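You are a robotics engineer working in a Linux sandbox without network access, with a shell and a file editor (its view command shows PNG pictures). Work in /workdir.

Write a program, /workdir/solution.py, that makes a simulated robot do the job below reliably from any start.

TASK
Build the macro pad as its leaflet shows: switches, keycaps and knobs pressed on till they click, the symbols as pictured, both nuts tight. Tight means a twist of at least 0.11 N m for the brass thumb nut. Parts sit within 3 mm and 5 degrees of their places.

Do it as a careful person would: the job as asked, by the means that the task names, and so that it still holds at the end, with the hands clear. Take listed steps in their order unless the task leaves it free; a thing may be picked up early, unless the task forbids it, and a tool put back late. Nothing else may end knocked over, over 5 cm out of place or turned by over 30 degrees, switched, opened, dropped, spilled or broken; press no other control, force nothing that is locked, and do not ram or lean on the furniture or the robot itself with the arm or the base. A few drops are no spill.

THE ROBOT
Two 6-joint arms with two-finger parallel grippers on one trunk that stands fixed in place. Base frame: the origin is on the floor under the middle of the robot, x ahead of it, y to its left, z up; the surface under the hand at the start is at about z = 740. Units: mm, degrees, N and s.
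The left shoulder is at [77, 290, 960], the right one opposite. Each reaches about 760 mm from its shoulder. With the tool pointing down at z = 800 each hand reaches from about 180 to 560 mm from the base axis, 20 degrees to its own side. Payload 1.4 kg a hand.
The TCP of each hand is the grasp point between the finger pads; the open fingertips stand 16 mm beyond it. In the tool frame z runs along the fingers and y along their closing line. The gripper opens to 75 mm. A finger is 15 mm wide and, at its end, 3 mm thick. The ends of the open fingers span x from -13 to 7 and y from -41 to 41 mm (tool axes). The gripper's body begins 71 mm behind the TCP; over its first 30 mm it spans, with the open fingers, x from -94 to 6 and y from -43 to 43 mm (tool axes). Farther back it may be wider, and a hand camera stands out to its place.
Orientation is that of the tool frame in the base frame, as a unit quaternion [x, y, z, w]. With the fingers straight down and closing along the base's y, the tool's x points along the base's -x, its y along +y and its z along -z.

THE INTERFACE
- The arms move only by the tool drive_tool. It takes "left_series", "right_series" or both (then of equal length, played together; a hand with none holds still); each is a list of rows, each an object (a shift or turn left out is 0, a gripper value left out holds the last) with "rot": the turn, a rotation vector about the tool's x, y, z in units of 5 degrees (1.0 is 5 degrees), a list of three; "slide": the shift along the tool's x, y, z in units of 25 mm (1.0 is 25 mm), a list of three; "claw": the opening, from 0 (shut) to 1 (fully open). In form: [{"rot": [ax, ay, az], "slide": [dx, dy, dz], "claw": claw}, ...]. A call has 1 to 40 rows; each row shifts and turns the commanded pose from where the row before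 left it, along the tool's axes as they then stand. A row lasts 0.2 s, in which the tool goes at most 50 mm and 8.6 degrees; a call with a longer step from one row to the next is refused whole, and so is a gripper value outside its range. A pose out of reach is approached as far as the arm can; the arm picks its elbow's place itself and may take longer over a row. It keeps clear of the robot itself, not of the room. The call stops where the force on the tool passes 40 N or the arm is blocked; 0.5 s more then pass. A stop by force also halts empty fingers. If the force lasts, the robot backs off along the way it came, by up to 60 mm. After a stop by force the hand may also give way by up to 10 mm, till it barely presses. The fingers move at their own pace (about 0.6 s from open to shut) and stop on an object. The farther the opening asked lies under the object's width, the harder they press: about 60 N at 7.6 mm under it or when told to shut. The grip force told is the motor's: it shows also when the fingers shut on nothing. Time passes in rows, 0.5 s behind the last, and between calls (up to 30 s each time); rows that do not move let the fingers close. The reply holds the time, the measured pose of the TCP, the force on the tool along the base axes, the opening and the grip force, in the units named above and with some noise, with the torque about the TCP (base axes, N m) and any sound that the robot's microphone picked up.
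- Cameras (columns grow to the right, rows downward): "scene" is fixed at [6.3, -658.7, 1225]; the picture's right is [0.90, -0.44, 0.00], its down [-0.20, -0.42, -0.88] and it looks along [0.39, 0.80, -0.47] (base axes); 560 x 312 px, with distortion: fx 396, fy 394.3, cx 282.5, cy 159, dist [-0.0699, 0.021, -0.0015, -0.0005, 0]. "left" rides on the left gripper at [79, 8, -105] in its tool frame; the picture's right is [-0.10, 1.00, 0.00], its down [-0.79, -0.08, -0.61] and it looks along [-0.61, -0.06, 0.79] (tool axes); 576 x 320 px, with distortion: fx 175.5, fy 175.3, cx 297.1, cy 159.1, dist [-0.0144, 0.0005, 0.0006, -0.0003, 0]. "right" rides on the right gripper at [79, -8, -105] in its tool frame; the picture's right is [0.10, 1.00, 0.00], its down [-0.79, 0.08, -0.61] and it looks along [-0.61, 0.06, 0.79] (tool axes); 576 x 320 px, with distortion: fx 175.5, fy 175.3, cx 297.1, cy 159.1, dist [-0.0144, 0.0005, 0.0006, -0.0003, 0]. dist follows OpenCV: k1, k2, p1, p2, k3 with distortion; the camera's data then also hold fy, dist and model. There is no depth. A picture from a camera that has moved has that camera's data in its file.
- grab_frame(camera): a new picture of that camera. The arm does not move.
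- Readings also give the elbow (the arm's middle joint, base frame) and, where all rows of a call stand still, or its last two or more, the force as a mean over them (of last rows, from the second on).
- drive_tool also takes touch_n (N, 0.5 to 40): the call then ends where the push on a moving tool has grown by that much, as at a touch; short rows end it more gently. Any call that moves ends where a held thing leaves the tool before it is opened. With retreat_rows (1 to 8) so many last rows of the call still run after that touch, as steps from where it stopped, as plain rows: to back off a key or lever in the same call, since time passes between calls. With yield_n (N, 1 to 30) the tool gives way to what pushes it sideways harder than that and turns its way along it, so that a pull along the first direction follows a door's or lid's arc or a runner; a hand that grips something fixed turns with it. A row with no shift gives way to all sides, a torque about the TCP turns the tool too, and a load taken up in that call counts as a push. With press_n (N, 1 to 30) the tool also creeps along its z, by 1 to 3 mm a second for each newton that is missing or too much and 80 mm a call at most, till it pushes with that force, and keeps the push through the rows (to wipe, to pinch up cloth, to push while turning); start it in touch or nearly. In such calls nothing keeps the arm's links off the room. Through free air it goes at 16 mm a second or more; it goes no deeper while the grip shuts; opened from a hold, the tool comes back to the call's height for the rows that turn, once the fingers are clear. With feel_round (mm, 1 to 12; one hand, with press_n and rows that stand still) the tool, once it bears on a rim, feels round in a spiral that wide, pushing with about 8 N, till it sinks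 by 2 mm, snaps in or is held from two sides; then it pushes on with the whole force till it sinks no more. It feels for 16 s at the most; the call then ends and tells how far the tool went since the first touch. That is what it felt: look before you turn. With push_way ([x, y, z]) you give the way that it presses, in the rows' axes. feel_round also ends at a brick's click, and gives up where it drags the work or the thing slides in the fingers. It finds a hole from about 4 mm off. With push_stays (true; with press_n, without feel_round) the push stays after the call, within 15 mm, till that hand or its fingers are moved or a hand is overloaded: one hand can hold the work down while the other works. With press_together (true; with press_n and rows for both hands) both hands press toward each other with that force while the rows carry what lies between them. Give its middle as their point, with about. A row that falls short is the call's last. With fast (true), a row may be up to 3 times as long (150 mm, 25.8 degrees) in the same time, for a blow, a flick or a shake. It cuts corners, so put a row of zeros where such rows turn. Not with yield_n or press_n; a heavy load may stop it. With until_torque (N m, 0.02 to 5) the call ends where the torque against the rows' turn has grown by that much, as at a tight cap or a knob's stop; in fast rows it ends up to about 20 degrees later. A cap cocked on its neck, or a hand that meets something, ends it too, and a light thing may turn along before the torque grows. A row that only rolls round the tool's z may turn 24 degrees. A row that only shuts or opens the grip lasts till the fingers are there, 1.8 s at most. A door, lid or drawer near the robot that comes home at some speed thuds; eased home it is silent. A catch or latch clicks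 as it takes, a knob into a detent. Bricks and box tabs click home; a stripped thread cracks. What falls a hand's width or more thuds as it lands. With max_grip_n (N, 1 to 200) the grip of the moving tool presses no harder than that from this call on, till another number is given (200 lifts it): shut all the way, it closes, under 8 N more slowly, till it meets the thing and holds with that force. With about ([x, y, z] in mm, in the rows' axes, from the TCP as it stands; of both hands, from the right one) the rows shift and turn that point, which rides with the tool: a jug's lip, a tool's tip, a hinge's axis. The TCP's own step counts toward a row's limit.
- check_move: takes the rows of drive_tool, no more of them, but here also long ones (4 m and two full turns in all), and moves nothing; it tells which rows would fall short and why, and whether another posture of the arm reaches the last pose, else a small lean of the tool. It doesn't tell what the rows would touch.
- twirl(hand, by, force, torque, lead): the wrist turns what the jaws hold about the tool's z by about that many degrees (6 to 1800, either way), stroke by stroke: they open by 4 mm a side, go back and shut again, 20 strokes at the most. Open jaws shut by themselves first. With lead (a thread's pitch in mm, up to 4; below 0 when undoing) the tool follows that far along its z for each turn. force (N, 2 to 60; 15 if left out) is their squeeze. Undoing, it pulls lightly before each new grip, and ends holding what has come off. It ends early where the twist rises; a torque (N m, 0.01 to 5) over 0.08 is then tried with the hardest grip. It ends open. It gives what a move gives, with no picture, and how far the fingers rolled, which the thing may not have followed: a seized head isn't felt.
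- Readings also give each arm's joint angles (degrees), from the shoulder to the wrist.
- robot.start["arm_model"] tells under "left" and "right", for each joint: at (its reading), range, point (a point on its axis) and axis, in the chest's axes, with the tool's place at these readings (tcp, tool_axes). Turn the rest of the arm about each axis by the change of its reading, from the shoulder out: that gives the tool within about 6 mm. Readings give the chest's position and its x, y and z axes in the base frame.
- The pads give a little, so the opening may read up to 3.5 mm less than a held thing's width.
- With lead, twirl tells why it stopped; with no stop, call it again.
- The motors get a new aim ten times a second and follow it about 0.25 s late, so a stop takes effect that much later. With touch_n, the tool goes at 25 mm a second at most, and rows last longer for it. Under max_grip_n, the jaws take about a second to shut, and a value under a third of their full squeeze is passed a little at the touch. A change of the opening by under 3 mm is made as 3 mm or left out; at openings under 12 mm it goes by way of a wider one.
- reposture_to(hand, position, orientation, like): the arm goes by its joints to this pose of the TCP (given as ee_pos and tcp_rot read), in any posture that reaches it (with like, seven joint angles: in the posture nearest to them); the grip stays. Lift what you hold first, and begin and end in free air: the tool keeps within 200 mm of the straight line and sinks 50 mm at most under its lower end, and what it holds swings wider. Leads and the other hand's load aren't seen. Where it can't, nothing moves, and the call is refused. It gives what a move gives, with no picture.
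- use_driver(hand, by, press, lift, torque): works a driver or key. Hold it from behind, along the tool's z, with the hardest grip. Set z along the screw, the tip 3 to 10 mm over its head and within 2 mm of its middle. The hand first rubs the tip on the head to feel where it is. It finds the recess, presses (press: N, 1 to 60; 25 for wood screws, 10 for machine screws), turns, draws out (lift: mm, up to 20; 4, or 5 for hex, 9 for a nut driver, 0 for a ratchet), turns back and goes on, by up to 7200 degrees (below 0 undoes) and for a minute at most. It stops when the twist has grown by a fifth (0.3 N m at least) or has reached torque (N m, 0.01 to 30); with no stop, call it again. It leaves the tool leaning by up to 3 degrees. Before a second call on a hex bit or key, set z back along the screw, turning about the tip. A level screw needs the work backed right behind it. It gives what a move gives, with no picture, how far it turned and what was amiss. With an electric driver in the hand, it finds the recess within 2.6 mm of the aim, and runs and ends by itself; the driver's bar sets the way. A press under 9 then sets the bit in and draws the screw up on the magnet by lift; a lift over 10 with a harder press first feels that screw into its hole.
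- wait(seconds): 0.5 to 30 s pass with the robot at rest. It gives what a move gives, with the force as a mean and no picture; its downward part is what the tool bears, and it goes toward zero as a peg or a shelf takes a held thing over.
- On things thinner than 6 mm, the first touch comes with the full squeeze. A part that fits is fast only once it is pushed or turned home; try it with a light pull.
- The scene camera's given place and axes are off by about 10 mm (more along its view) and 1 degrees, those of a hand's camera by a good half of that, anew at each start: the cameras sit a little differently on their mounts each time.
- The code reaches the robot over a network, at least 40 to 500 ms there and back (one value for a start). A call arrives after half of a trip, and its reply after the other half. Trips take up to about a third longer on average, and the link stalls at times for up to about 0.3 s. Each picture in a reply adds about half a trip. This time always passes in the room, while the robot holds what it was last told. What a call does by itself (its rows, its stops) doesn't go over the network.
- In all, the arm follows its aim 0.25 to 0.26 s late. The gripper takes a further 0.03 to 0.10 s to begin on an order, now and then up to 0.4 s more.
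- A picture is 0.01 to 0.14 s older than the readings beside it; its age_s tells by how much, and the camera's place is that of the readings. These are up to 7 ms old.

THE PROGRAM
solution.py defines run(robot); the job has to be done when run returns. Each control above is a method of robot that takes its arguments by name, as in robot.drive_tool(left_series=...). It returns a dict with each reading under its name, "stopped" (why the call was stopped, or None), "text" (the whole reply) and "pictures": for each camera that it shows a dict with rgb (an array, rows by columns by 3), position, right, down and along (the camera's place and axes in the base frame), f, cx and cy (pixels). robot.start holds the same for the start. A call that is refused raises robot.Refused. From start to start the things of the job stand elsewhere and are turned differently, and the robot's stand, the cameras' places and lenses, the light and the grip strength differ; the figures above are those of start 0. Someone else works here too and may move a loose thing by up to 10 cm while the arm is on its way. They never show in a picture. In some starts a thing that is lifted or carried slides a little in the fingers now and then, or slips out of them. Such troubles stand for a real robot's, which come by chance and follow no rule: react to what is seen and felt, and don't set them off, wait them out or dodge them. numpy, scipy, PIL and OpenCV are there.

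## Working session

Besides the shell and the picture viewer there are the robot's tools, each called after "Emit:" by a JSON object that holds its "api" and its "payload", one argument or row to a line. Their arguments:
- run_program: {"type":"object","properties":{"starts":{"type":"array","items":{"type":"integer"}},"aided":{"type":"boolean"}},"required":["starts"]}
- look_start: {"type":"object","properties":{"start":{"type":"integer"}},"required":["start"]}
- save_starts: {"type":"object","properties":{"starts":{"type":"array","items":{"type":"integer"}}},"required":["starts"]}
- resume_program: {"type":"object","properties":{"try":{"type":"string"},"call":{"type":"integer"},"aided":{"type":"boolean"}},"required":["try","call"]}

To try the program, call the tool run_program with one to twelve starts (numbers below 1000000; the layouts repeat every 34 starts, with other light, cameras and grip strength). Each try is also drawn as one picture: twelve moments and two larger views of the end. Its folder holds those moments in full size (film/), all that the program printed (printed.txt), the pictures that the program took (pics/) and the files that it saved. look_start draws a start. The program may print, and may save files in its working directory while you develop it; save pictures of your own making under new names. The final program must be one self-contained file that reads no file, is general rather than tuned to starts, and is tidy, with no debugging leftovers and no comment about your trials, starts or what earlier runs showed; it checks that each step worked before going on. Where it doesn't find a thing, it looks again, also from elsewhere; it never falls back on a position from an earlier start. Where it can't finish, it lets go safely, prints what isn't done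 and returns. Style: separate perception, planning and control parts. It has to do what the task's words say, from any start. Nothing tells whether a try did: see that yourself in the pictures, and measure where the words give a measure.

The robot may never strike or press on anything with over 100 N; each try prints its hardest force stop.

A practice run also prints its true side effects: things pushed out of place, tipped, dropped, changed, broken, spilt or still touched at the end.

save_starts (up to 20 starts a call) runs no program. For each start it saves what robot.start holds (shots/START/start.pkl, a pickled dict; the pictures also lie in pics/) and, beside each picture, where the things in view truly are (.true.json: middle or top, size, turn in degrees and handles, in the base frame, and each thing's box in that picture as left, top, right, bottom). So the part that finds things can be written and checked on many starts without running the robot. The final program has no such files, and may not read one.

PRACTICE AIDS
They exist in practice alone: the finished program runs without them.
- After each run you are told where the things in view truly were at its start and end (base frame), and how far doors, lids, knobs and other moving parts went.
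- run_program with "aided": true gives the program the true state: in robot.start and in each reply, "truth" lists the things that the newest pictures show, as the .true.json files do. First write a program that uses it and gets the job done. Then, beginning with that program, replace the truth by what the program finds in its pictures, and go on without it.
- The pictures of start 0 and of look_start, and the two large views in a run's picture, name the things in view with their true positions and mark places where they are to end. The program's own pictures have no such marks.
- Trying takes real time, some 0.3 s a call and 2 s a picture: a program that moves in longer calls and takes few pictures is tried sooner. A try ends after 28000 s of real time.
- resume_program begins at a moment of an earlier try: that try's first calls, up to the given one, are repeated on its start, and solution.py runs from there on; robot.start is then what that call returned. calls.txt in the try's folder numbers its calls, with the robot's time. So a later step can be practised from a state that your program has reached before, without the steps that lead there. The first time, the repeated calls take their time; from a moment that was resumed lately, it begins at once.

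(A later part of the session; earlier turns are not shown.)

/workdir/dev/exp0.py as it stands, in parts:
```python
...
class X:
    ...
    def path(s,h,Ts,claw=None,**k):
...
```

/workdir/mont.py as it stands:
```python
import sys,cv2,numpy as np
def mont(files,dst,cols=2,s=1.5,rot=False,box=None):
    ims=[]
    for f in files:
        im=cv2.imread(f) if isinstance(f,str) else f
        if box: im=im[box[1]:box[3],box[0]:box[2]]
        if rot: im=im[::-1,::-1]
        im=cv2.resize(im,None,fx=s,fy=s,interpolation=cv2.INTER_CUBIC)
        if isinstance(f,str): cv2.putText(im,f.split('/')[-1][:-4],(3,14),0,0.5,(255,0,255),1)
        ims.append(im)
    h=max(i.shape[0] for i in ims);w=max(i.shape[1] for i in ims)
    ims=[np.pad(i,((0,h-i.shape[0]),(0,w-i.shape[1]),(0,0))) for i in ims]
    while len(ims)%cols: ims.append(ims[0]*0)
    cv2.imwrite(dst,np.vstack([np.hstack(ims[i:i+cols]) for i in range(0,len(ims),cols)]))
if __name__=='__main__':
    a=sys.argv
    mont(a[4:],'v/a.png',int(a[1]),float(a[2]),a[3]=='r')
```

Emit:
{"api": "run_program", "payload": {
  "starts": [412,413,414,415,416,417,418,419,420,421,422,423],
  "aided": false
}}

```text
start 412: the program ran to its end; ended at 2069 s after 1037 calls; force stops 0; side effects: none; picture: runs/063_start412/film.png
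truly, at the start (base frame, mm): wooden top frame middle [415.0, -20.0, 765.0], turned -90.0 degrees; key switch middle [332.0, 190.0, 748.0], turned -179.0 degrees; key switch middle [587.0, -96.0, 760.0], turned 102.0 degrees; key switch middle [315.0, 237.0, 748.0], turned -43.0 degrees; key switch middle [533.0, 158.0, 760.0], turned -12.0 degrees; key switch middle [386.0, 298.0, 748.0], turned -44.0 degrees; brass thumb nut middle [343.0, 6.0, 747.0], turned -117.0 degrees; brass thumb nut middle [443.0, 194.0, 759.0], turned 77.0 degrees; white keycap middle [331.0, -144.0, 746.0], turned -58.0 degrees; green keycap middle [458.0, -219.0, 758.0], turned -111.0 degrees; red keycap middle [401.0, -273.0, 758.0], turned 6.0 degrees; blue keycap middle [682.0, -280.0, 746.0], turned 172.0 degrees; yellow keycap middle [398.0, -311.0, 758.0], turned -40.0 degrees; encoder knob middle [367.0, -228.0, 760.0], turned 178.0 degrees; encoder knob middle [565.0, -358.0, 748.0], turned -62.0 degrees; macro pad board middle [475.0, -20.0, 751.0], turned -90.0 degrees
truly, at the end (base frame, mm): wooden top frame middle [498.0, -18.0, 775.0], turned -86.0 degrees; key switch middle [493.0, 64.0, 774.0], turned -176.0 degrees; key switch middle [498.0, -13.0, 774.0], turned -177.0 degrees; brass thumb nut middle [506.0, -136.0, 785.0], turned 145.0 degrees; brass thumb nut middle [491.0, 99.0, 785.0], turned 58.0 degrees; white keycap middle [493.0, 64.0, 785.0], turned -86.0 degrees; green keycap middle [494.0, 45.0, 785.0], turned -86.0 degrees; red keycap middle [496.0, 26.0, 785.0], turned -86.0 degrees; blue keycap middle [497.0, 7.0, 785.0], turned -86.0 degrees; yellow keycap middle [498.0, -13.0, 785.0], turned -86.0 degrees; encoder knob middle [500.0, -52.0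, 787.0], turned -164.0 degrees; encoder knob middle [503.0, -92.0, 787.0], turned 166.0 degrees
the macro pad is built

start 413: the program ran to its end; ended at 2629 s after 1285 calls; force stops 0; side effects: none; picture: runs/063_start413/film.png
truly, at the start (base frame, mm): wooden top frame middle [315.0, 80.0, 765.0], turned -90.0 degrees; key switch middle [516.0, 91.0, 748.0], turned 136.0 degrees; key switch middle [249.0, 404.0, 748.0], turned 141.0 degrees; key switch middle [236.0, 159.0, 748.0], turned 167.0 degrees; key switch middle [464.0, 306.0, 762.0], turned -121.0 degrees; key switch middle [420.0, 397.0, 748.0], turned 33.0 degrees; brass thumb nut middle [457.0, 429.0, 747.0], turned 116.0 degrees; brass thumb nut middle [275.0, 321.0, 759.0], turned 29.0 degrees; white keycap middle [220.0, 18.0, 746.0], turned 14.0 degrees; green keycap middle [211.0, -48.0, 746.0], turned -105.0 degrees; red keycap middle [626.0, -165.0, 746.0], turned -59.0 degrees; blue keycap middle [585.0, -156.0, 746.0], turned -26.0 degrees; yellow keycap middle [345.0, -180.0, 758.0], turned 101.0 degrees; encoder knob middle [520.0, -68.0, 748.0], turned -23.0 degrees; encoder knob middle [293.0, -268.0, 748.0], turned 122.0 degrees; macro pad case middle [430.0, 80.0, 770.0], turned -90.0 degrees
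truly, at the end (base frame, mm): wooden top frame middle [428.0, 76.0, 775.0], turned -89.0 degrees; key switch middle [428.0, 102.0, 774.0], turned 91.0 degrees; key switch middle [428.0, 83.0, 774.0], turned -180.0 degrees; brass thumb nut middle [430.0, -41.0, 785.0], turned 39.0 degrees; brass thumb nut middle [427.0, 195.0, 785.0], turned -22.0 degrees; white keycap middle [428.0, 159.0, 785.0], turned -90.0 degrees; green keycap middle [428.0, 140.0, 785.0], turned -90.0 degrees; red keycap middle [428.0, 121.0, 785.0], turned -90.0 degrees; blue keycap middle [428.0, 102.0, 785.0], turned -88.0 degrees; yellow keycap middle [428.0, 83.0, 785.0], turned -89.0 degrees; encoder knob middle [429.0, 43.0, 787.0], turned 12.0 degrees; encoder knob middle [429.0, 3.0, 787.0], turned 167.0 degrees; macro pad board middle [375.0, 80.0, 751.0], turned -90.0 degrees
trying again: something has slipped out of the fingers
trying again: the blue keycap does not go in
the macro pad is built

start 414: the program ran to its end; ended at 2513 s after 1084 calls; force stops 0; side effects: none; picture: runs/063_start414/film.png
truly, at the start (base frame, mm): wooden top frame middle [315.0, -20.0, 765.0], turned -90.0 degrees; key switch middle [536.0, -123.0, 748.0], turned 8.0 degrees; key switch middle [516.0, 21.0, 748.0], turned -179.0 degrees; key switch middle [348.0, 139.0, 760.0], turned -140.0 degrees; key switch middle [231.0, 173.0, 748.0], turned 13.0 degrees; key switch middle [443.0, 350.0, 748.0], turned 10.0 degrees; brass thumb nut middle [466.0, 303.0, 747.0], turned 151.0 degrees; brass thumb nut middle [218.0, 244.0, 747.0], turned 69.0 degrees; white keycap middle [540.0, -203.0, 746.0], turned -102.0 degrees; green keycap middle [506.0, -162.0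, 752.0], turned 134.0 degrees; red keycap middle [219.0, -263.0, 746.0], turned 65.0 degrees; blue keycap middle [250.0, -347.0, 746.0], turned -94.0 degrees; yellow keycap middle [575.0, -378.0, 746.0], turned 170.0 degrees; encoder knob middle [525.0, -45.0, 748.0], turned -39.0 degrees; encoder knob middle [538.0, -319.0, 748.0], turned 143.0 degrees; macro pad board middle [375.0, -20.0, 751.0], turned -90.0 degrees
truly, at the end (base frame, mm): wooden top frame middle [436.0, -19.0, 775.0], turned -91.0 degrees; key switch middle [437.0, 24.0, 774.0], turned 179.0 degrees; key switch middle [437.0, 5.0, 774.0], turned 179.0 degrees; key switch middle [437.0, 63.0, 774.0], turned 179.0 degrees; key switch middle [436.0, -14.0, 774.0], turned -1.0 degrees; key switch middle [437.0, 43.0, 774.0], turned -1.0 degrees; brass thumb nut middle [438.0, 98.0, 785.0], turned 99.0 degrees; brass thumb nut middle [435.0, -138.0, 785.0], turned 2.0 degrees; green keycap middle [437.0, 43.0, 785.0], turned -92.0 degrees; red keycap middle [437.0, 24.0, 785.0], turned -91.0 degrees; blue keycap middle [437.0, 5.0, 785.0], turned -92.0 degrees; yellow keycap middle [436.0, -14.0, 785.0], turned -91.0 degrees; encoder knob middle [435.0, -94.0, 787.0], turned -85.0 degrees; encoder knob middle [436.0, -54.0, 787.0], turned -173.0 degrees
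trying again: the green keycap is not where it was
the macro pad is built

start 415: the program ran to its end; ended at 2280 s after 1293 calls; force stops 0; side effects: none; picture: runs/063_start415/film.png
truly, at the start (base frame, mm): wooden top frame middle [365.0, -20.0, 765.0], turned -90.0 degrees; key switch middle [488.0, 343.0, 748.0], turned 126.0 degrees; key switch middle [581.0, 228.0, 748.0], turned 118.0 degrees; key switch middle [436.0, 344.0, 748.0], turned 28.0 degrees; key switch middle [440.0, 299.0, 748.0], turned 149.0 degrees; key switch middle [357.0, 324.0, 747.0], turned 12.0 degrees; brass thumb nut middle [555.0, 15.0, 748.0], turned -90.0 degrees; brass thumb nut middle [563.0, 180.0, 747.0], turned -178.0 degrees; white keycap middle [563.0, -219.0, 749.0], turned -146.0 degrees; green keycap middle [275.0, -7.0, 746.0], turned -4.0 degrees; red keycap middle [390.0, -336.0, 749.0], turned 86.0 degrees; blue keycap middle [614.0, -285.0, 746.0], turned -152.0 degrees; yellow keycap middle [515.0, -386.0, 746.0], turned -44.0 degrees; encoder knob middle [592.0, -151.0, 748.0], turned 168.0 degrees; encoder knob middle [494.0, -337.0, 748.0], turned -130.0 degrees; macro pad board middle [425.0, -20.0, 751.0], turned -90.0 degrees
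truly, at the end (base frame, mm): wooden top frame middle [457.0, -21.0, 775.0], turned -90.0 degrees; key switch middle [458.0, 61.0, 774.0], turned 89.0 degrees; key switch middle [458.0, 4.0, 774.0], turned -1.0 degrees; key switch middle [457.0, -15.0, 774.0], turned -1.0 degrees; brass thumb nut middle [456.0, -139.0, 785.0], turned 126.0 degrees; brass thumb nut middle [458.0, 97.0, 785.0], turned 60.0 degrees; white keycap middle [458.0, 61.0, 785.0], turned -91.0 degrees; green keycap middle [458.0, 42.0, 785.0], turned -90.0 degrees; red keycap middle [458.0, 23.0, 785.0], turned -90.0 degrees; blue keycap middle [458.0, 4.0, 785.0], turned -89.0 degrees; yellow keycap middle [457.0, -15.0, 785.0], turned -91.0 degrees; encoder knob middle [457.0, -95.0, 787.0], turned 93.0 degrees; encoder knob middle [457.0, -55.0, 787.0], turned -86.0 degrees
trying again: the fingers do not get round the switch
the macro pad is built

start 416: the program ran to its end; ended at 2581 s after 1318 calls; force stops 0; side effects: none; picture: runs/063_start416/film.png
truly, at the start (base frame, mm): wooden top frame middle [365.0, -70.0, 765.0], turned -90.0 degrees; key switch middle [313.0, 168.0, 760.0], turned 35.0 degrees; key switch middle [581.0, 245.0, 748.0], turned -59.0 degrees; key switch middle [307.0, 216.0, 760.0], turned 109.0 degrees; key switch middle [288.0, 49.0, 748.0], turned -21.0 degrees; key switch middle [557.0, 8.0, 748.0], turned 7.0 degrees; brass thumb nut middle [418.0, 264.0, 747.0], turned -155.0 degrees; brass thumb nut middle [583.0, 138.0, 747.0], turned -56.0 degrees; white keycap middle [392.0, -280.0, 758.0], turned 144.0 degrees; green keycap middle [597.0, -99.0, 746.0], turned 15.0 degrees; red keycap middle [552.0, -349.0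, 754.0], turned -115.0 degrees; blue keycap middle [297.0, -399.0, 746.0], turned -67.0 degrees; yellow keycap middle [474.0, -323.0, 758.0], turned -22.0 degrees; encoder knob middle [284.0, -32.0, 751.0], turned 100.0 degrees; encoder knob middle [524.0, -416.0, 748.0], turned -21.0 degrees; macro pad board middle [425.0, -70.0, 751.0], turned -90.0 degrees
truly, at the end (base frame, mm): wooden top frame middle [461.0, -70.0, 775.0], turned -92.0 degrees; brass thumb nut middle [466.0, 49.0, 785.0], turned 157.0 degrees; brass thumb nut middle [457.0, -187.0, 785.0], turned -68.0 degrees; white keycap middle [464.0, 13.0, 785.0], turned -92.0 degrees; green keycap middle [464.0, -6.0, 785.0], turned -92.0 degrees; red keycap middle [463.0, -25.0, 785.0], turned -92.0 degrees; blue keycap middle [462.0, -44.0, 785.0], turned -92.0 degrees; yellow keycap middle [461.0, -64.0, 785.0], turned -92.0 degrees; encoder knob middle [458.0, -143.0, 787.0], turned 26.0 degrees; encoder knob middle [460.0, -103.0, 787.0], turned 22.0 degrees
trying again: the red keycap does not lie well in the fingers
trying again: something has slipped out of the fingers
trying again: the knob does not lie well in the fingers
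the macro pad is built

start 417: the program ran to its end; ended at 2269 s after 1167 calls; force stops 0; side effects: none; picture: runs/063_start417/film.png
truly, at the start (base frame, mm): wooden top frame middle [365.0, -20.0, 765.0], turned -90.0 degrees; key switch middle [284.0, 183.0, 748.0], turned 160.0 degrees; key switch middle [520.0, 246.0, 760.0], turned -153.0 degrees; key switch middle [596.0, 159.0, 748.0], turned 148.0 degrees; key switch middle [431.0, 302.0, 748.0], turned -105.0 degrees; key switch middle [467.0, 275.0, 760.0], turned 94.0 degrees; brass thumb nut middle [262.0, -133.0, 747.0], turned 2.0 degrees; brass thumb nut middle [452.0, 341.0, 747.0], turned 4.0 degrees; white keycap middle [263.0, -11.0, 746.0], turned -66.0 degrees; green keycap middle [573.0, -36.0, 746.0], turned -81.0 degrees; red keycap middle [398.0, -277.0, 758.0], turned 174.0 degrees; blue keycap middle [437.0, -317.0, 758.0], turned 165.0 degrees; yellow keycap middle [537.0, -274.0, 758.0], turned 149.0 degrees; encoder knob middle [282.0, -158.0, 751.0], turned -82.0 degrees; encoder knob middle [565.0, -348.0, 748.0], turned -14.0 degrees; macro pad board middle [425.0, -20.0, 751.0], turned -90.0 degrees
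truly, at the end (base frame, mm): wooden top frame middle [458.0, -17.0, 775.0], turned -91.0 degrees; key switch middle [459.0, 7.0, 774.0], turned -1.0 degrees; key switch middle [460.0, 64.0, 774.0], turned 180.0 degrees; key switch middle [459.0, -12.0, 774.0], turned 179.0 degrees; brass thumb nut middle [457.0, -136.0, 785.0], turned -28.0 degrees; brass thumb nut middle [460.0, 100.0, 785.0], turned -56.0 degrees; white keycap middle [460.0, 64.0, 785.0], turned -91.0 degrees; green keycap middle [459.0, 45.0, 785.0], turned -92.0 degrees; red keycap middle [459.0, 26.0, 785.0], turned -91.0 degrees; blue keycap middle [459.0, 7.0, 785.0], turned -91.0 degrees; yellow keycap middle [459.0, -12.0, 785.0], turned -91.0 degrees; encoder knob middle [458.0, -92.0, 787.0], turned 163.0 degrees; encoder knob middle [458.0, -52.0, 787.0], turned 30.0 degrees
the macro pad is built

start 418: the program ran to its end; ended at 2932 s after 1500 calls; force stops 0; side effects: none; picture: runs/063_start418/film.png
truly, at the start (base frame, mm): wooden top frame middle [415.0, 30.0, 765.0], turned -90.0 degrees; key switch middle [583.0, 193.0, 760.0], turned -54.0 degrees; key switch middle [366.0, 75.0, 760.0], turned 88.0 degrees; key switch middle [440.0, 191.0, 760.0], turned -152.0 degrees; key switch middle [364.0, 278.0, 760.0], turned 161.0 degrees; key switch middle [447.0, 293.0, 760.0], turned 47.0 degrees; brass thumb nut middle [313.0, -77.0, 747.0], turned -118.0 degrees; brass thumb nut middle [392.0, 361.0, 747.0], turned 23.0 degrees; white keycap middle [333.0, -154.0, 746.0], turned 114.0 degrees; green keycap middle [593.0, -28.0, 758.0], turned 56.0 degrees; red keycap middle [428.0, -296.0, 746.0], turned -73.0 degrees; blue keycap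 middle [321.0, -331.0, 746.0], turned -2.0 degrees; yellow keycap middle [602.0, -224.0, 753.0], turned -55.0 degrees; encoder knob middle [471.0, -20.0, 760.0], turned -23.0 degrees; encoder knob middle [314.0, -236.0, 748.0], turned -105.0 degrees; macro pad board middle [475.0, 30.0, 751.0], turned -90.0 degrees
truly, at the end (base frame, mm): wooden top frame middle [488.0, 30.0, 775.0], turned -94.0 degrees; brass thumb nut middle [497.0, 148.0, 785.0], turned -91.0 degrees; brass thumb nut middle [481.0, -87.0, 785.0], turned 15.0 degrees; white keycap middle [494.0, 112.0, 785.0], turned -94.0 degrees; green keycap middle [493.0, 93.0, 785.0], turned -93.0 degrees; red keycap middle [492.0, 74.0, 785.0], turned -93.0 degrees; blue keycap middle [490.0, 55.0, 785.0], turned -94.0 degrees; yellow keycap middle [489.0, 36.0, 785.0], turned -93.0 degrees; encoder knob middle [484.0, -43.0, 787.0], turned -28.0 degrees; encoder knob middle [486.0, -3.0, 787.0], turned 117.0 degrees
trying again: the yellow keycap does not lie well in the fingers
the macro pad is built

start 419: the program ran to its end; ended at 2685 s after 1351 calls; force stops 0; side effects: none; picture: runs/063_start419/film.png
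truly, at the start (base frame, mm): wooden top frame middle [315.0, 30.0, 765.0], turned -90.0 degrees; key switch middle [239.0, 329.0, 748.0], turned -144.0 degrees; key switch middle [521.0, 286.0, 748.0], turned -139.0 degrees; key switch middle [524.0, 325.0, 748.0], turned -127.0 degrees; key switch middle [215.0, 293.0, 747.0], turned 137.0 degrees; key switch middle [239.0, 61.0, 748.0], turned 113.0 degrees; brass thumb nut middle [500.0, 365.0, 747.0], turned -178.0 degrees; brass thumb nut middle [262.0, 114.0, 759.0], turned 32.0 degrees; white keycap middle [281.0, -129.0, 758.0], turned 80.0 degrees; green keycap middle [259.0, 14.0, 758.0], turned -81.0 degrees; red keycap middle [569.0, -225.0, 746.0], turned 34.0 degrees; blue keycap middle [206.0, -265.0, 746.0], turned -51.0 degrees; yellow keycap middle [525.0, -275.0, 746.0], turned -22.0 degrees; encoder knob middle [533.0, 17.0, 748.0], turned -148.0 degrees; encoder knob middle [465.0, -233.0, 760.0], turned -90.0 degrees; macro pad board middle [375.0, 30.0, 751.0], turned -90.0 degrees
truly, at the end (base frame, mm): wooden top frame middle [434.0, 29.0, 775.0], turned -90.0 degrees; key switch middle [434.0, 35.0, 774.0], turned 180.0 degrees; brass thumb nut middle [433.0, -88.0, 785.0], turned -166.0 degrees; brass thumb nut middle [435.0, 148.0, 785.0], turned -32.0 degrees; white keycap middle [435.0, 112.0, 785.0], turned -90.0 degrees; green keycap middle [435.0, 93.0, 785.0], turned -90.0 degrees; red keycap middle [435.0, 74.0, 785.0], turned -90.0 degrees; blue keycap middle [434.0, 54.0, 785.0], turned -90.0 degrees; yellow keycap middle [434.0, 35.0, 785.0], turned -90.0 degrees; encoder knob middle [434.0, -44.0, 787.0], turned 158.0 degrees; encoder knob middle [434.0, -4.0,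 787.0], turned -60.0 degrees
trying again: the switch is not where it was
trying again: the blue keycap does not lie well in the fingers
the macro pad is built

start 420: the program ran to its end; ended at 2589 s after 1244 calls; force stops 0; side effects: none; picture: runs/063_start420/film.png
truly, at the start (base frame, mm): wooden top frame middle [315.0, 30.0, 765.0], turned -90.0 degrees; key switch middle [381.0, 105.0, 760.0], turned -178.0 degrees; key switch middle [345.0, 360.0, 748.0], turned -25.0 degrees; key switch middle [266.0, 244.0, 760.0], turned -174.0 degrees; key switch middle [536.0, 157.0, 747.0], turned 142.0 degrees; key switch middle [558.0, 97.0, 748.0], turned -71.0 degrees; brass thumb nut middle [262.0, 314.0, 759.0], turned -62.0 degrees; brass thumb nut middle [383.0, 368.0, 747.0], turned 146.0 degrees; white keycap middle [330.0, -134.0, 758.0], turned 105.0 degrees; green keycap middle [280.0, -131.0, 758.0], turned 149.0 degrees; red keycap middle [390.0, -257.0, 758.0], turned -139.0 degrees; blue keycap middle [265.0, -229.0, 758.0], turned 165.0 degrees; yellow keycap middle [264.0, -185.0, 758.0], turned 66.0 degrees; encoder knob middle [228.0, 104.0, 748.0], turned 124.0 degrees; encoder knob middle [329.0, -226.0, 760.0], turned 59.0 degrees; macro pad board middle [375.0, 30.0, 751.0], turned -90.0 degrees
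truly, at the end (base frame, mm): wooden top frame middle [434.0, 30.0, 775.0], turned -89.0 degrees; brass thumb nut middle [437.0, -88.0, 785.0], turned 117.0 degrees; yellow keycap middle [434.0, 36.0, 785.0], turned -88.0 degrees; encoder knob middle [436.0, -44.0, 787.0], turned -41.0 degrees; encoder knob middle [435.0, -4.0, 787.0], turned 90.0 degrees
trying again: the knob does not go in
the macro pad is built

start 421: the program ran to its end; ended at 2488 s after 1344 calls; force stops 0; side effects: none; picture: runs/063_start421/film.png
truly, at the start (base frame, mm): wooden top frame middle [365.0, 30.0, 765.0], turned -90.0 degrees; key switch middle [388.0, 362.0, 748.0], turned 78.0 degrees; key switch middle [599.0, 205.0, 748.0], turned 121.0 degrees; key switch middle [376.0, 382.0, 748.0], turned 86.0 degrees; key switch middle [548.0, 357.0, 748.0], turned -125.0 degrees; key switch middle [483.0, 290.0, 760.0], turned -153.0 degrees; brass thumb nut middle [579.0, 79.0, 747.0], turned 54.0 degrees; brass thumb nut middle [423.0, 347.0, 747.0], turned 25.0 degrees; white keycap middle [590.0, 7.0, 746.0], turned -19.0 degrees; green keycap middle [298.0, 2.0, 754.0], turned -64.0 degrees; red keycap middle [264.0, -232.0, 746.0], turned -111.0 degrees; blue keycap middle [485.0, -243.0, 758.0], turned -167.0 degrees; yellow keycap middle [576.0, -254.0, 746.0], turned -156.0 degrees; encoder knob middle [475.0, -168.0, 760.0], turned -151.0 degrees; encoder knob middle [352.0, -268.0, 760.0], turned 8.0 degrees; macro pad board middle [425.0, 30.0, 751.0], turned -90.0 degrees
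truly, at the end (base frame, mm): wooden top frame middle [449.0, 33.0, 775.0], turned -89.0 degrees; brass thumb nut middle [451.0, -85.0, 785.0], turned -19.0 degrees; brass thumb nut middle [449.0, 151.0, 785.0], turned -42.0 degrees; white keycap middle [449.0, 115.0, 785.0], turned -88.0 degrees; green keycap middle [449.0, 96.0, 785.0], turned -90.0 degrees; red keycap middle [449.0, 77.0, 785.0], turned -90.0 degrees; blue keycap middle [450.0, 58.0, 785.0], turned -89.0 degrees; yellow keycap middle [450.0, 39.0, 785.0], turned -90.0 degrees; encoder knob middle [451.0, -41.0, 787.0], turned -121.0 degrees; encoder knob middle [450.0, -1.0, 787.0], turned 52.0 degrees
trying again: the frame does not lie flat on the case
the macro pad is built

start 422: the program ran to its end; ended at 2522 s after 1304 calls; force stops 0; side effects: none; picture: runs/063_start422/film.png
truly, at the start (base frame, mm): wooden top frame middle [365.0, -70.0, 765.0], turned -90.0 degrees; key switch middle [379.0, 220.0, 760.0], turned 135.0 degrees; key switch middle [402.0, 132.0, 760.0], turned -1.0 degrees; key switch middle [560.0, 81.0, 748.0], turned 82.0 degrees; key switch middle [562.0, -82.0, 748.0], turned 160.0 degrees; key switch middle [532.0, 179.0, 760.0], turned 139.0 degrees; brass thumb nut middle [269.0, 144.0, 747.0], turned -156.0 degrees; brass thumb nut middle [587.0, 37.0, 747.0], turned 84.0 degrees; white keycap middle [261.0, 68.0, 746.0], turned -147.0 degrees; green keycap middle [266.0, -213.0, 746.0], turned 170.0 degrees; red keycap middle [380.0, -307.0, 758.0], turned -73.0 degrees; blue keycap middle [561.0, -314.0, 746.0], turned 97.0 degrees; yellow keycap middle [610.0, -330.0, 746.0], turned 79.0 degrees; encoder knob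 middle [566.0, -33.0, 751.0], turned -48.0 degrees; encoder knob middle [275.0, -300.0, 748.0], turned -58.0 degrees; macro pad board middle [425.0, -70.0, 751.0], turned -90.0 degrees
truly, at the end (base frame, mm): wooden top frame middle [452.0, -71.0, 775.0], turned -92.0 degrees; key switch middle [454.0, -26.0, 774.0], turned 87.0 degrees; key switch middle [455.0, -7.0, 774.0], turned -2.0 degrees; key switch middle [453.0, -45.0, 774.0], turned -2.0 degrees; key switch middle [453.0, -64.0, 774.0], turned -93.0 degrees; key switch middle [456.0, 12.0, 774.0], turned -3.0 degrees; brass thumb nut middle [457.0, 48.0, 785.0], turned 139.0 degrees; brass thumb nut middle [447.0, -188.0, 785.0], turned 68.0 degrees; white keycap middle [456.0, 12.0, 785.0], turned -91.0 degrees; green keycap middle [455.0, -7.0, 785.0], turned -93.0 degrees; red keycap middle [454.0, -26.0, 785.0], turned -93.0 degrees; blue keycap middle [453.0, -45.0, 785.0], turned -93.0 degrees; yellow keycap middle [453.0, -64.0, 785.0], turned -93.0 degrees; encoder knob middle [449.0, -144.0, 787.0], turned -58.0 degrees; encoder knob middle [451.0, -104.0, 787.0], turned -15.0 degrees
trying again: the knob is not where it was
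trying again: the knob is not where it was
the macro pad is built

start 423: the program ran to its end; ended at 2103 s after 1091 calls; force stops 0; side effects: none; picture: runs/063_start423/film.png
truly, at the start (base frame, mm): wooden top frame middle [315.0, 80.0, 765.0], turned -90.0 degrees; key switch middle [320.0, 399.0, 748.0], turned 142.0 degrees; key switch middle [404.0, 344.0, 760.0], turned 123.0 degrees; key switch middle [530.0, 238.0, 748.0], turned -75.0 degrees; key switch middle [491.0, 66.0, 760.0], turned 129.0 degrees; key switch middle [367.0, 113.0, 760.0], turned 142.0 degrees; brass thumb nut middle [349.0, 439.0, 747.0], turned -158.0 degrees; brass thumb nut middle [356.0, 397.0, 747.0], turned -143.0 degrees; white keycap middle [546.0, 113.0, 746.0], turned 25.0 degrees; green keycap middle [535.0, -32.0, 746.0], turned 79.0 degrees; red keycap middle [270.0, -171.0, 758.0], turned -40.0 degrees; blue keycap middle [624.0, -170.0, 746.0], turned -89.0 degrees; yellow keycap middle [492.0, -132.0, 758.0], turned -117.0 degrees; encoder knob middle [236.0, -94.0, 748.0], turned -166.0 degrees; encoder knob middle [389.0, -162.0, 760.0], turned -45.0 degrees; macro pad board middle [375.0, 80.0, 751.0], turned -90.0 degrees
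truly, at the end (base frame, mm): wooden top frame middle [434.0, 79.0, 775.0], turned -89.0 degrees; key switch middle [435.0, 85.0, 774.0], turned 91.0 degrees; brass thumb nut middle [437.0, -39.0, 785.0], turned 124.0 degrees; brass thumb nut middle [433.0, 197.0, 785.0], turned 173.0 degrees; white keycap middle [434.0, 161.0, 785.0], turned -89.0 degrees; blue keycap middle [435.0, 104.0, 785.0], turned -88.0 degrees; yellow keycap middle [435.0, 85.0, 785.0], turned -89.0 degrees; encoder knob middle [436.0, 5.0, 787.0], turned -120.0 degrees; encoder knob middle [436.0, 45.0, 787.0], turned 166.0 degrees
the macro pad is built
```

```bash
cd /workdir; cmp solution.py /tmp/sol063.py && echo same; for s in 414 420 423; do echo == $s; ls runs/063_start$s; ls runs/063_start$s/pics/*.png | tail -6; cat runs/063_start$s/printed.txt | tail; done; cat dev/mp.py
```

```text
same
== 414
calls.txt
film
film.png
pics
printed.txt
solution.py
runs/063_start414/pics/980_right.png
runs/063_start414/pics/983_right.png
runs/063_start414/pics/986_right.png
runs/063_start414/pics/988_right.png
runs/063_start414/pics/991_right.png
runs/063_start414/pics/998_right.png
trying again: the green keycap is not where it was
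the macro pad is built
== 420
calls.txt
film
film.png
pics
printed.txt
solution.py
runs/063_start420/pics/978_left.png
runs/063_start420/pics/980_left.png
runs/063_start420/pics/985_left.png
runs/063_start420/pics/987_left.png
runs/063_start420/pics/992_right.png
runs/063_start420/pics/997_right.png
trying again: the knob does not go in
the macro pad is built
== 423
calls.txt
film
film.png
pics
printed.txt
solution.py
runs/063_start423/pics/978_right.png
runs/063_start423/pics/982_right.png
runs/063_start423/pics/991_right.png
runs/063_start423/pics/994_right.png
runs/063_start423/pics/996_right.png
runs/063_start423/pics/999_right.png
the macro pad is built
# mp.py run start a-b [x0,y0,x1,y1] [cols] [scale]: montage of raw pictures by call number
import sys,glob,os,cv2,numpy as np
sys.path.insert(0,'/workdir')
from mont import mont
a=sys.argv;d=glob.glob(f'/workdir/runs/{int(a[1]):03d}_start{a[2]}')[0]
F=sorted(glob.glob(d+'/pics/*.png'),key=lambda f:int(os.path.basename(f).split('_')[0]))
ims=[]
box=list(map(int,a[4].split(','))) if len(a)>4 else [0,0,576,320];cols=int(a[5]) if len(a)>5 else 2;s=float(a[6]) if len(a)>6 else 1
for w in a[3].split(','):
  lo,hi=int(w.split('-')[0]),int(w.split('-')[-1])
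  for f in F:
    n=int(os.path.basename(f).split('_')[0])
    if lo<=n<=hi:
        im=cv2.imread(f)[box[1]:box[3],box[0]:box[2]];im=cv2.resize(im,None,fx=s,fy=s,interpolation=cv2.INTER_CUBIC)[::-1,::-1].copy()
        cv2.putText(im,os.path.basename(f)[:-4],(2,12),0,.4,(255,0,255),1);ims.append(im)
mont(ims,'/workdir/v/a.png',cols,1)
```

View /workdir/runs/063_start420/film.png

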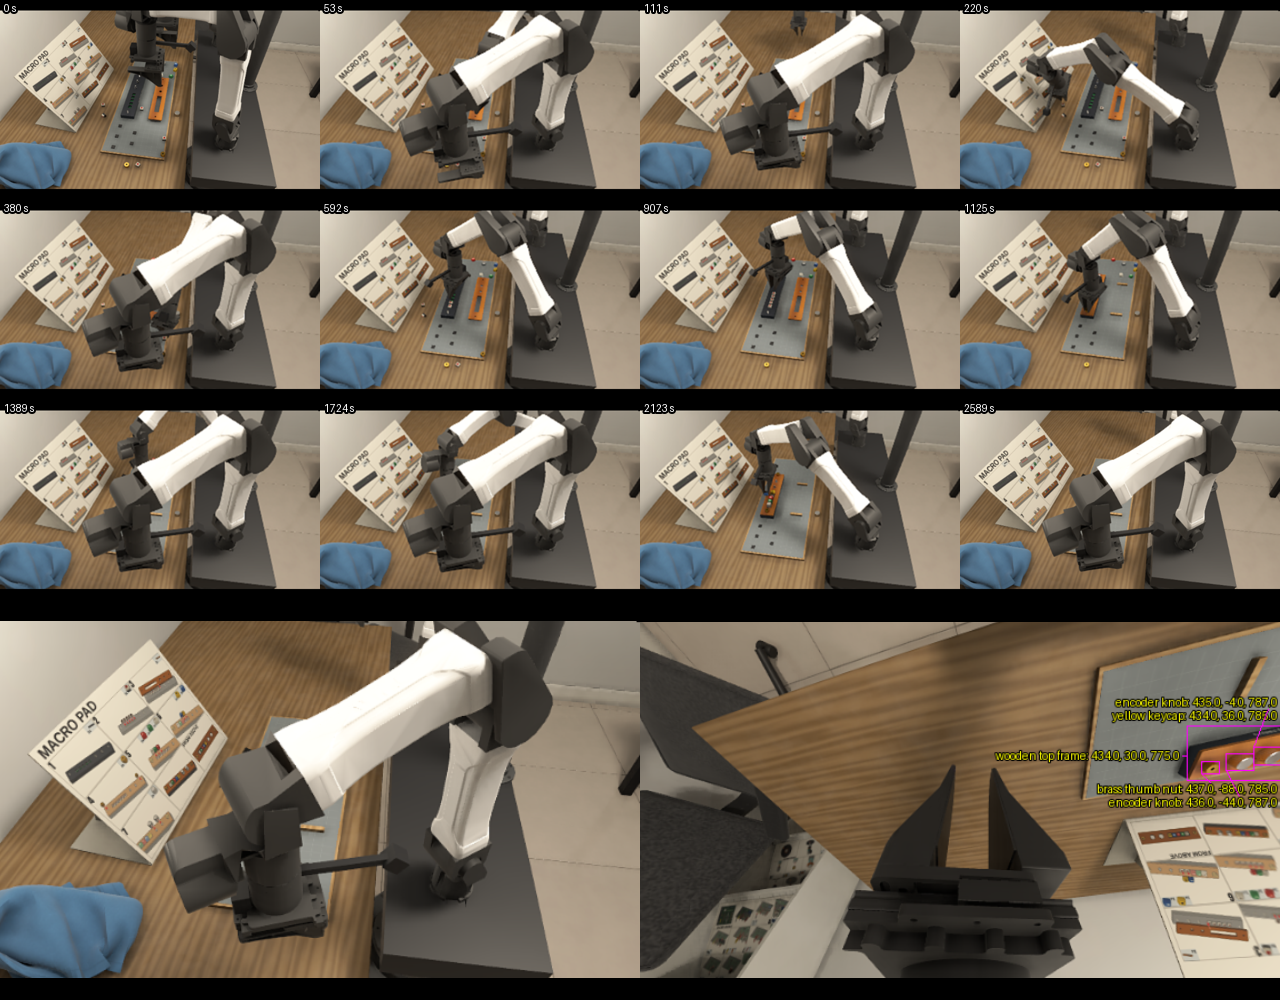

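```bash
cd /workdir; export OMP_NUM_THREADS=1 OPENBLAS_NUM_THREADS=1
for s in 414 420 423; do echo == $s; ls runs/063_start$s/pics/*.png | sed 's#.*/##' | sort -n | tail -8 | tr '\n' ' '; echo; tail -25 runs/063_start$s/calls.txt | cut -c1-160; done
```

```text
== 414
1127_right.png 1130_right.png 1132_right.png 1135_right.png 1138_right.png 1140_right.png 1145_right.png 1148_right.png 
1060 2468.8 s drive_tool
1061 2470.6 s drive_tool
1062 2470.9 s grab_frame
1063 2475.2 s drive_tool
1064 2475.6 s grab_frame
1065 2478.0 s drive_tool
1066 2479.3 s drive_tool
1067 2479.6 s grab_frame
1068 2481.4 s drive_tool
1069 2483.9 s drive_tool
1070 2484.2 s grab_frame
1071 2487.2 s drive_tool
1072 2487.6 s grab_frame
1073 2490.1 s drive_tool
1074 2492.0 s drive_tool
1075 2493.2 s drive_tool
1076 2495.8 s drive_tool
1077 2496.1 s grab_frame
1078 2498.9 s drive_tool
1079 2501.7 s drive_tool
1080 2502.2 s grab_frame
1081 2504.2 s drive_tool
1082 2506.0 s drive_tool
1083 2507.8 s drive_tool
1084 2513.1 s drive_tool
== 420
1284_right.png 1287_right.png 1289_right.png 1294_right.png 1297_right.png 1299_right.png 1304_right.png 1307_right.png 
1220 2547.2 s grab_frame
1221 2551.4 s drive_tool
1222 2551.6 s grab_frame
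1223 2553.9 s drive_tool
1224 2555.1 s drive_tool
1225 2556.1 s drive_tool
1226 2557.0 s drive_tool
1227 2557.3 s grab_frame
1228 2559.0 s drive_tool
1229 2561.4 s drive_tool
1230 2561.6 s grab_frame
1231 2564.4 s drive_tool
1232 2564.7 s grab_frame
1233 2567.1 s drive_tool
1234 2568.9 s drive_tool
1235 2570.3 s drive_tool
1236 2572.7 s drive_tool
1237 2572.9 s grab_frame
1238 2575.7 s drive_tool
1239 2578.3 s drive_tool
1240 2578.5 s grab_frame
1241 2580.3 s drive_tool
1242 2582.1 s drive_tool
1243 2583.8 s drive_tool
1244 2589.1 s drive_tool
== 423
1134_left.png 1136_left.png 1138_left.png 1140_left.png 1142_left.png 1144_left.png 1146_left.png 1148_left.png 
1067 2068.8 s drive_tool
1068 2069.0 s grab_frame
1069 2071.1 s drive_tool
1070 2072.7 s drive_tool
1071 2073.7 s drive_tool
1072 2075.9 s drive_tool
1073 2076.1 s grab_frame
1074 2078.4 s drive_tool
1075 2078.5 s grab_frame
1076 2080.8 s drive_tool
1077 2080.9 s grab_frame
1078 2083.2 s drive_tool
1079 2083.3 s grab_frame
1080 2085.6 s drive_tool
1081 2085.7 s grab_frame
1082 2088.0 s drive_tool
1083 2088.1 s grab_frame
1084 2090.4 s drive_tool
1085 2090.6 s grab_frame
1086 2093.1 s drive_tool
1087 2093.2 s grab_frame
1088 2094.7 s drive_tool
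1089 2096.3 s drive_tool
1090 2098.0 s drive_tool
1091 2103.3 s drive_tool
```

```bash
cd /workdir; export OMP_NUM_THREADS=1 OPENBLAS_NUM_THREADS=1
cat > /tmp/lastpics.py <<'E'
import sys,glob,os,cv2,numpy as np
sys.path.insert(0,'/workdir')
from mont import mont
run=sys.argv[1];n=int(sys.argv[2]);out=sys.argv[3]
ims=[]
for s in sys.argv[4:]:
    F=sorted(glob.glob(f'/workdir/runs/{run}_start{s}/pics/*.png'),key=lambda f:int(os.path.basename(f).split('_')[0]))
    for f in F[-n:]:
        im=cv2.imread(f)[::-1,::-1].copy()
        cv2.putText(im,s+' '+os.path.basename(f)[:-4],(2,12),0,.4,(255,0,255),1);ims.append(im)
mont(ims,out,3,1)
E
python /tmp/lastpics.py 063 3 /workdir/v/a.png 414 420 423
```

```text
(no output)
```

View /workdir/v/a.png

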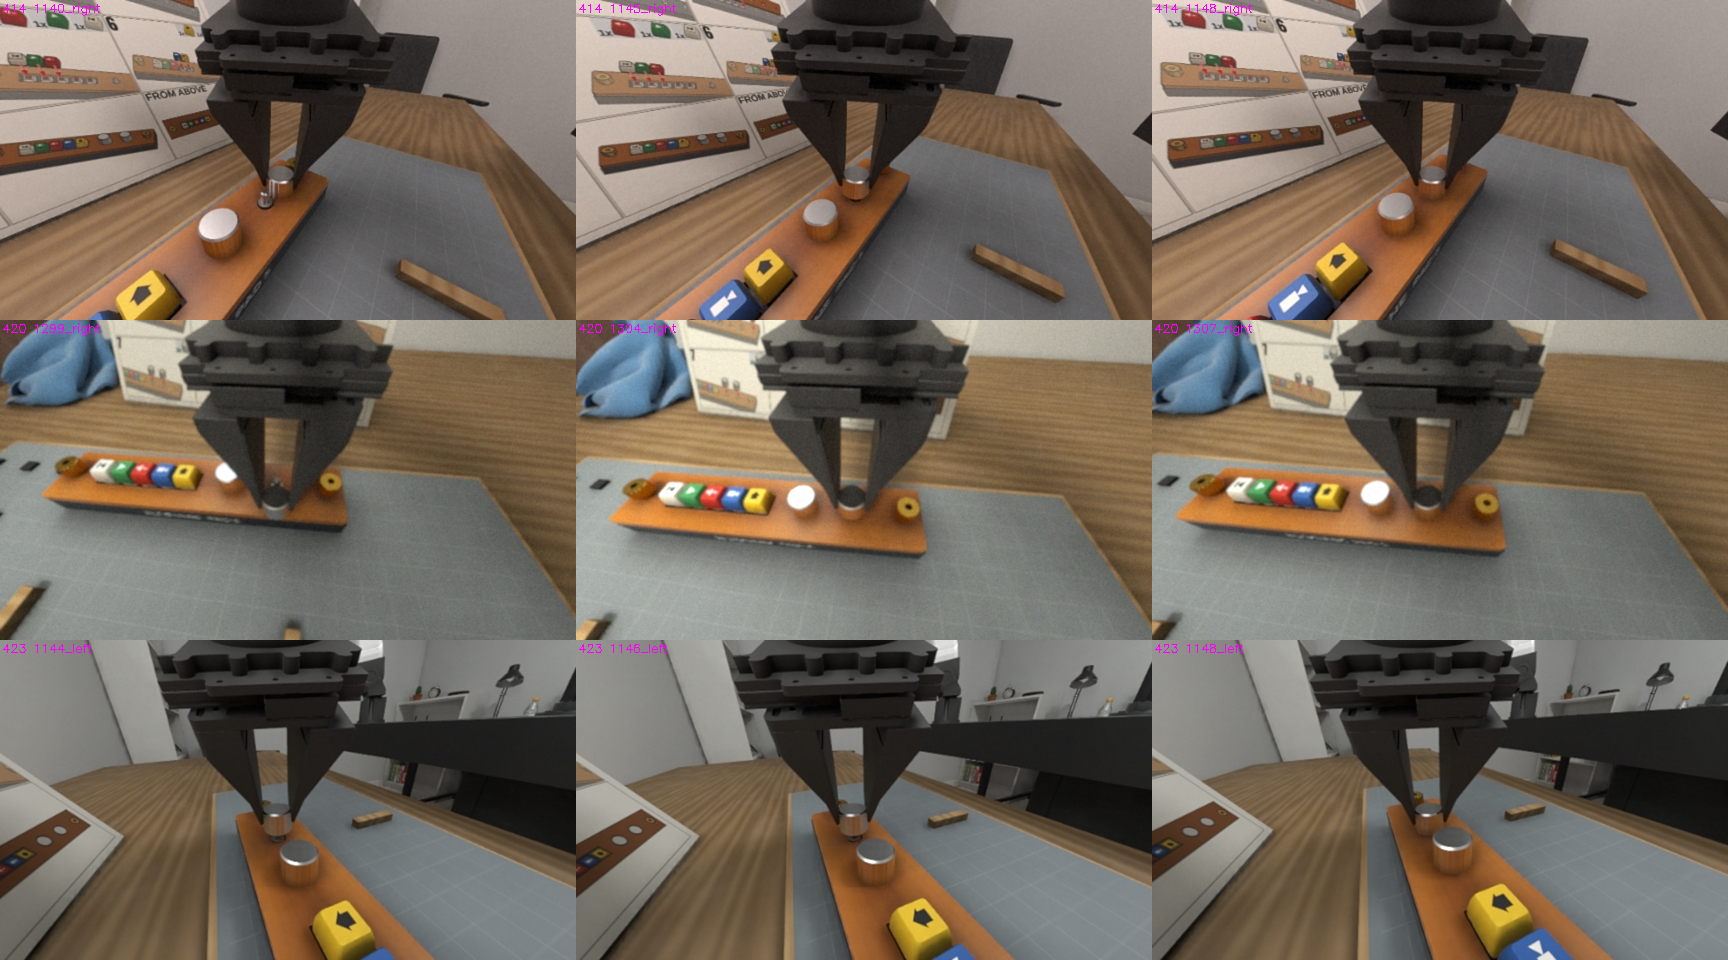

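```bash
cd /workdir; export OMP_NUM_THREADS=1 OPENBLAS_NUM_THREADS=1
cat > /tmp/rowpics.py <<'E'
# the latest pictures of a try in which green, red and blue caps all show
import sys,glob,os,cv2,numpy as np
sys.path.insert(0,'/workdir')
from mont import mont
run=sys.argv[1];ims=[]
for s in sys.argv[3:]:
    F=sorted(glob.glob(f'/workdir/runs/{run}_start{s}/pics/*.png'),key=lambda f:int(os.path.basename(f).split('_')[0]))
    F=F[-64:][::7]
    for f in F[-9:]:
        im=cv2.imread(f)[::-1,::-1].copy()
        cv2.putText(im,s+' '+os.path.basename(f)[:-4],(2,12),0,.4,(255,0,255),1);ims.append(im)
mont(ims,sys.argv[2],3,1)
E
python /tmp/rowpics.py 063 /workdir/v/a.png 414; python /tmp/rowpics.py 063 /workdir/v/b.png 423
```

```text
(no output)
```

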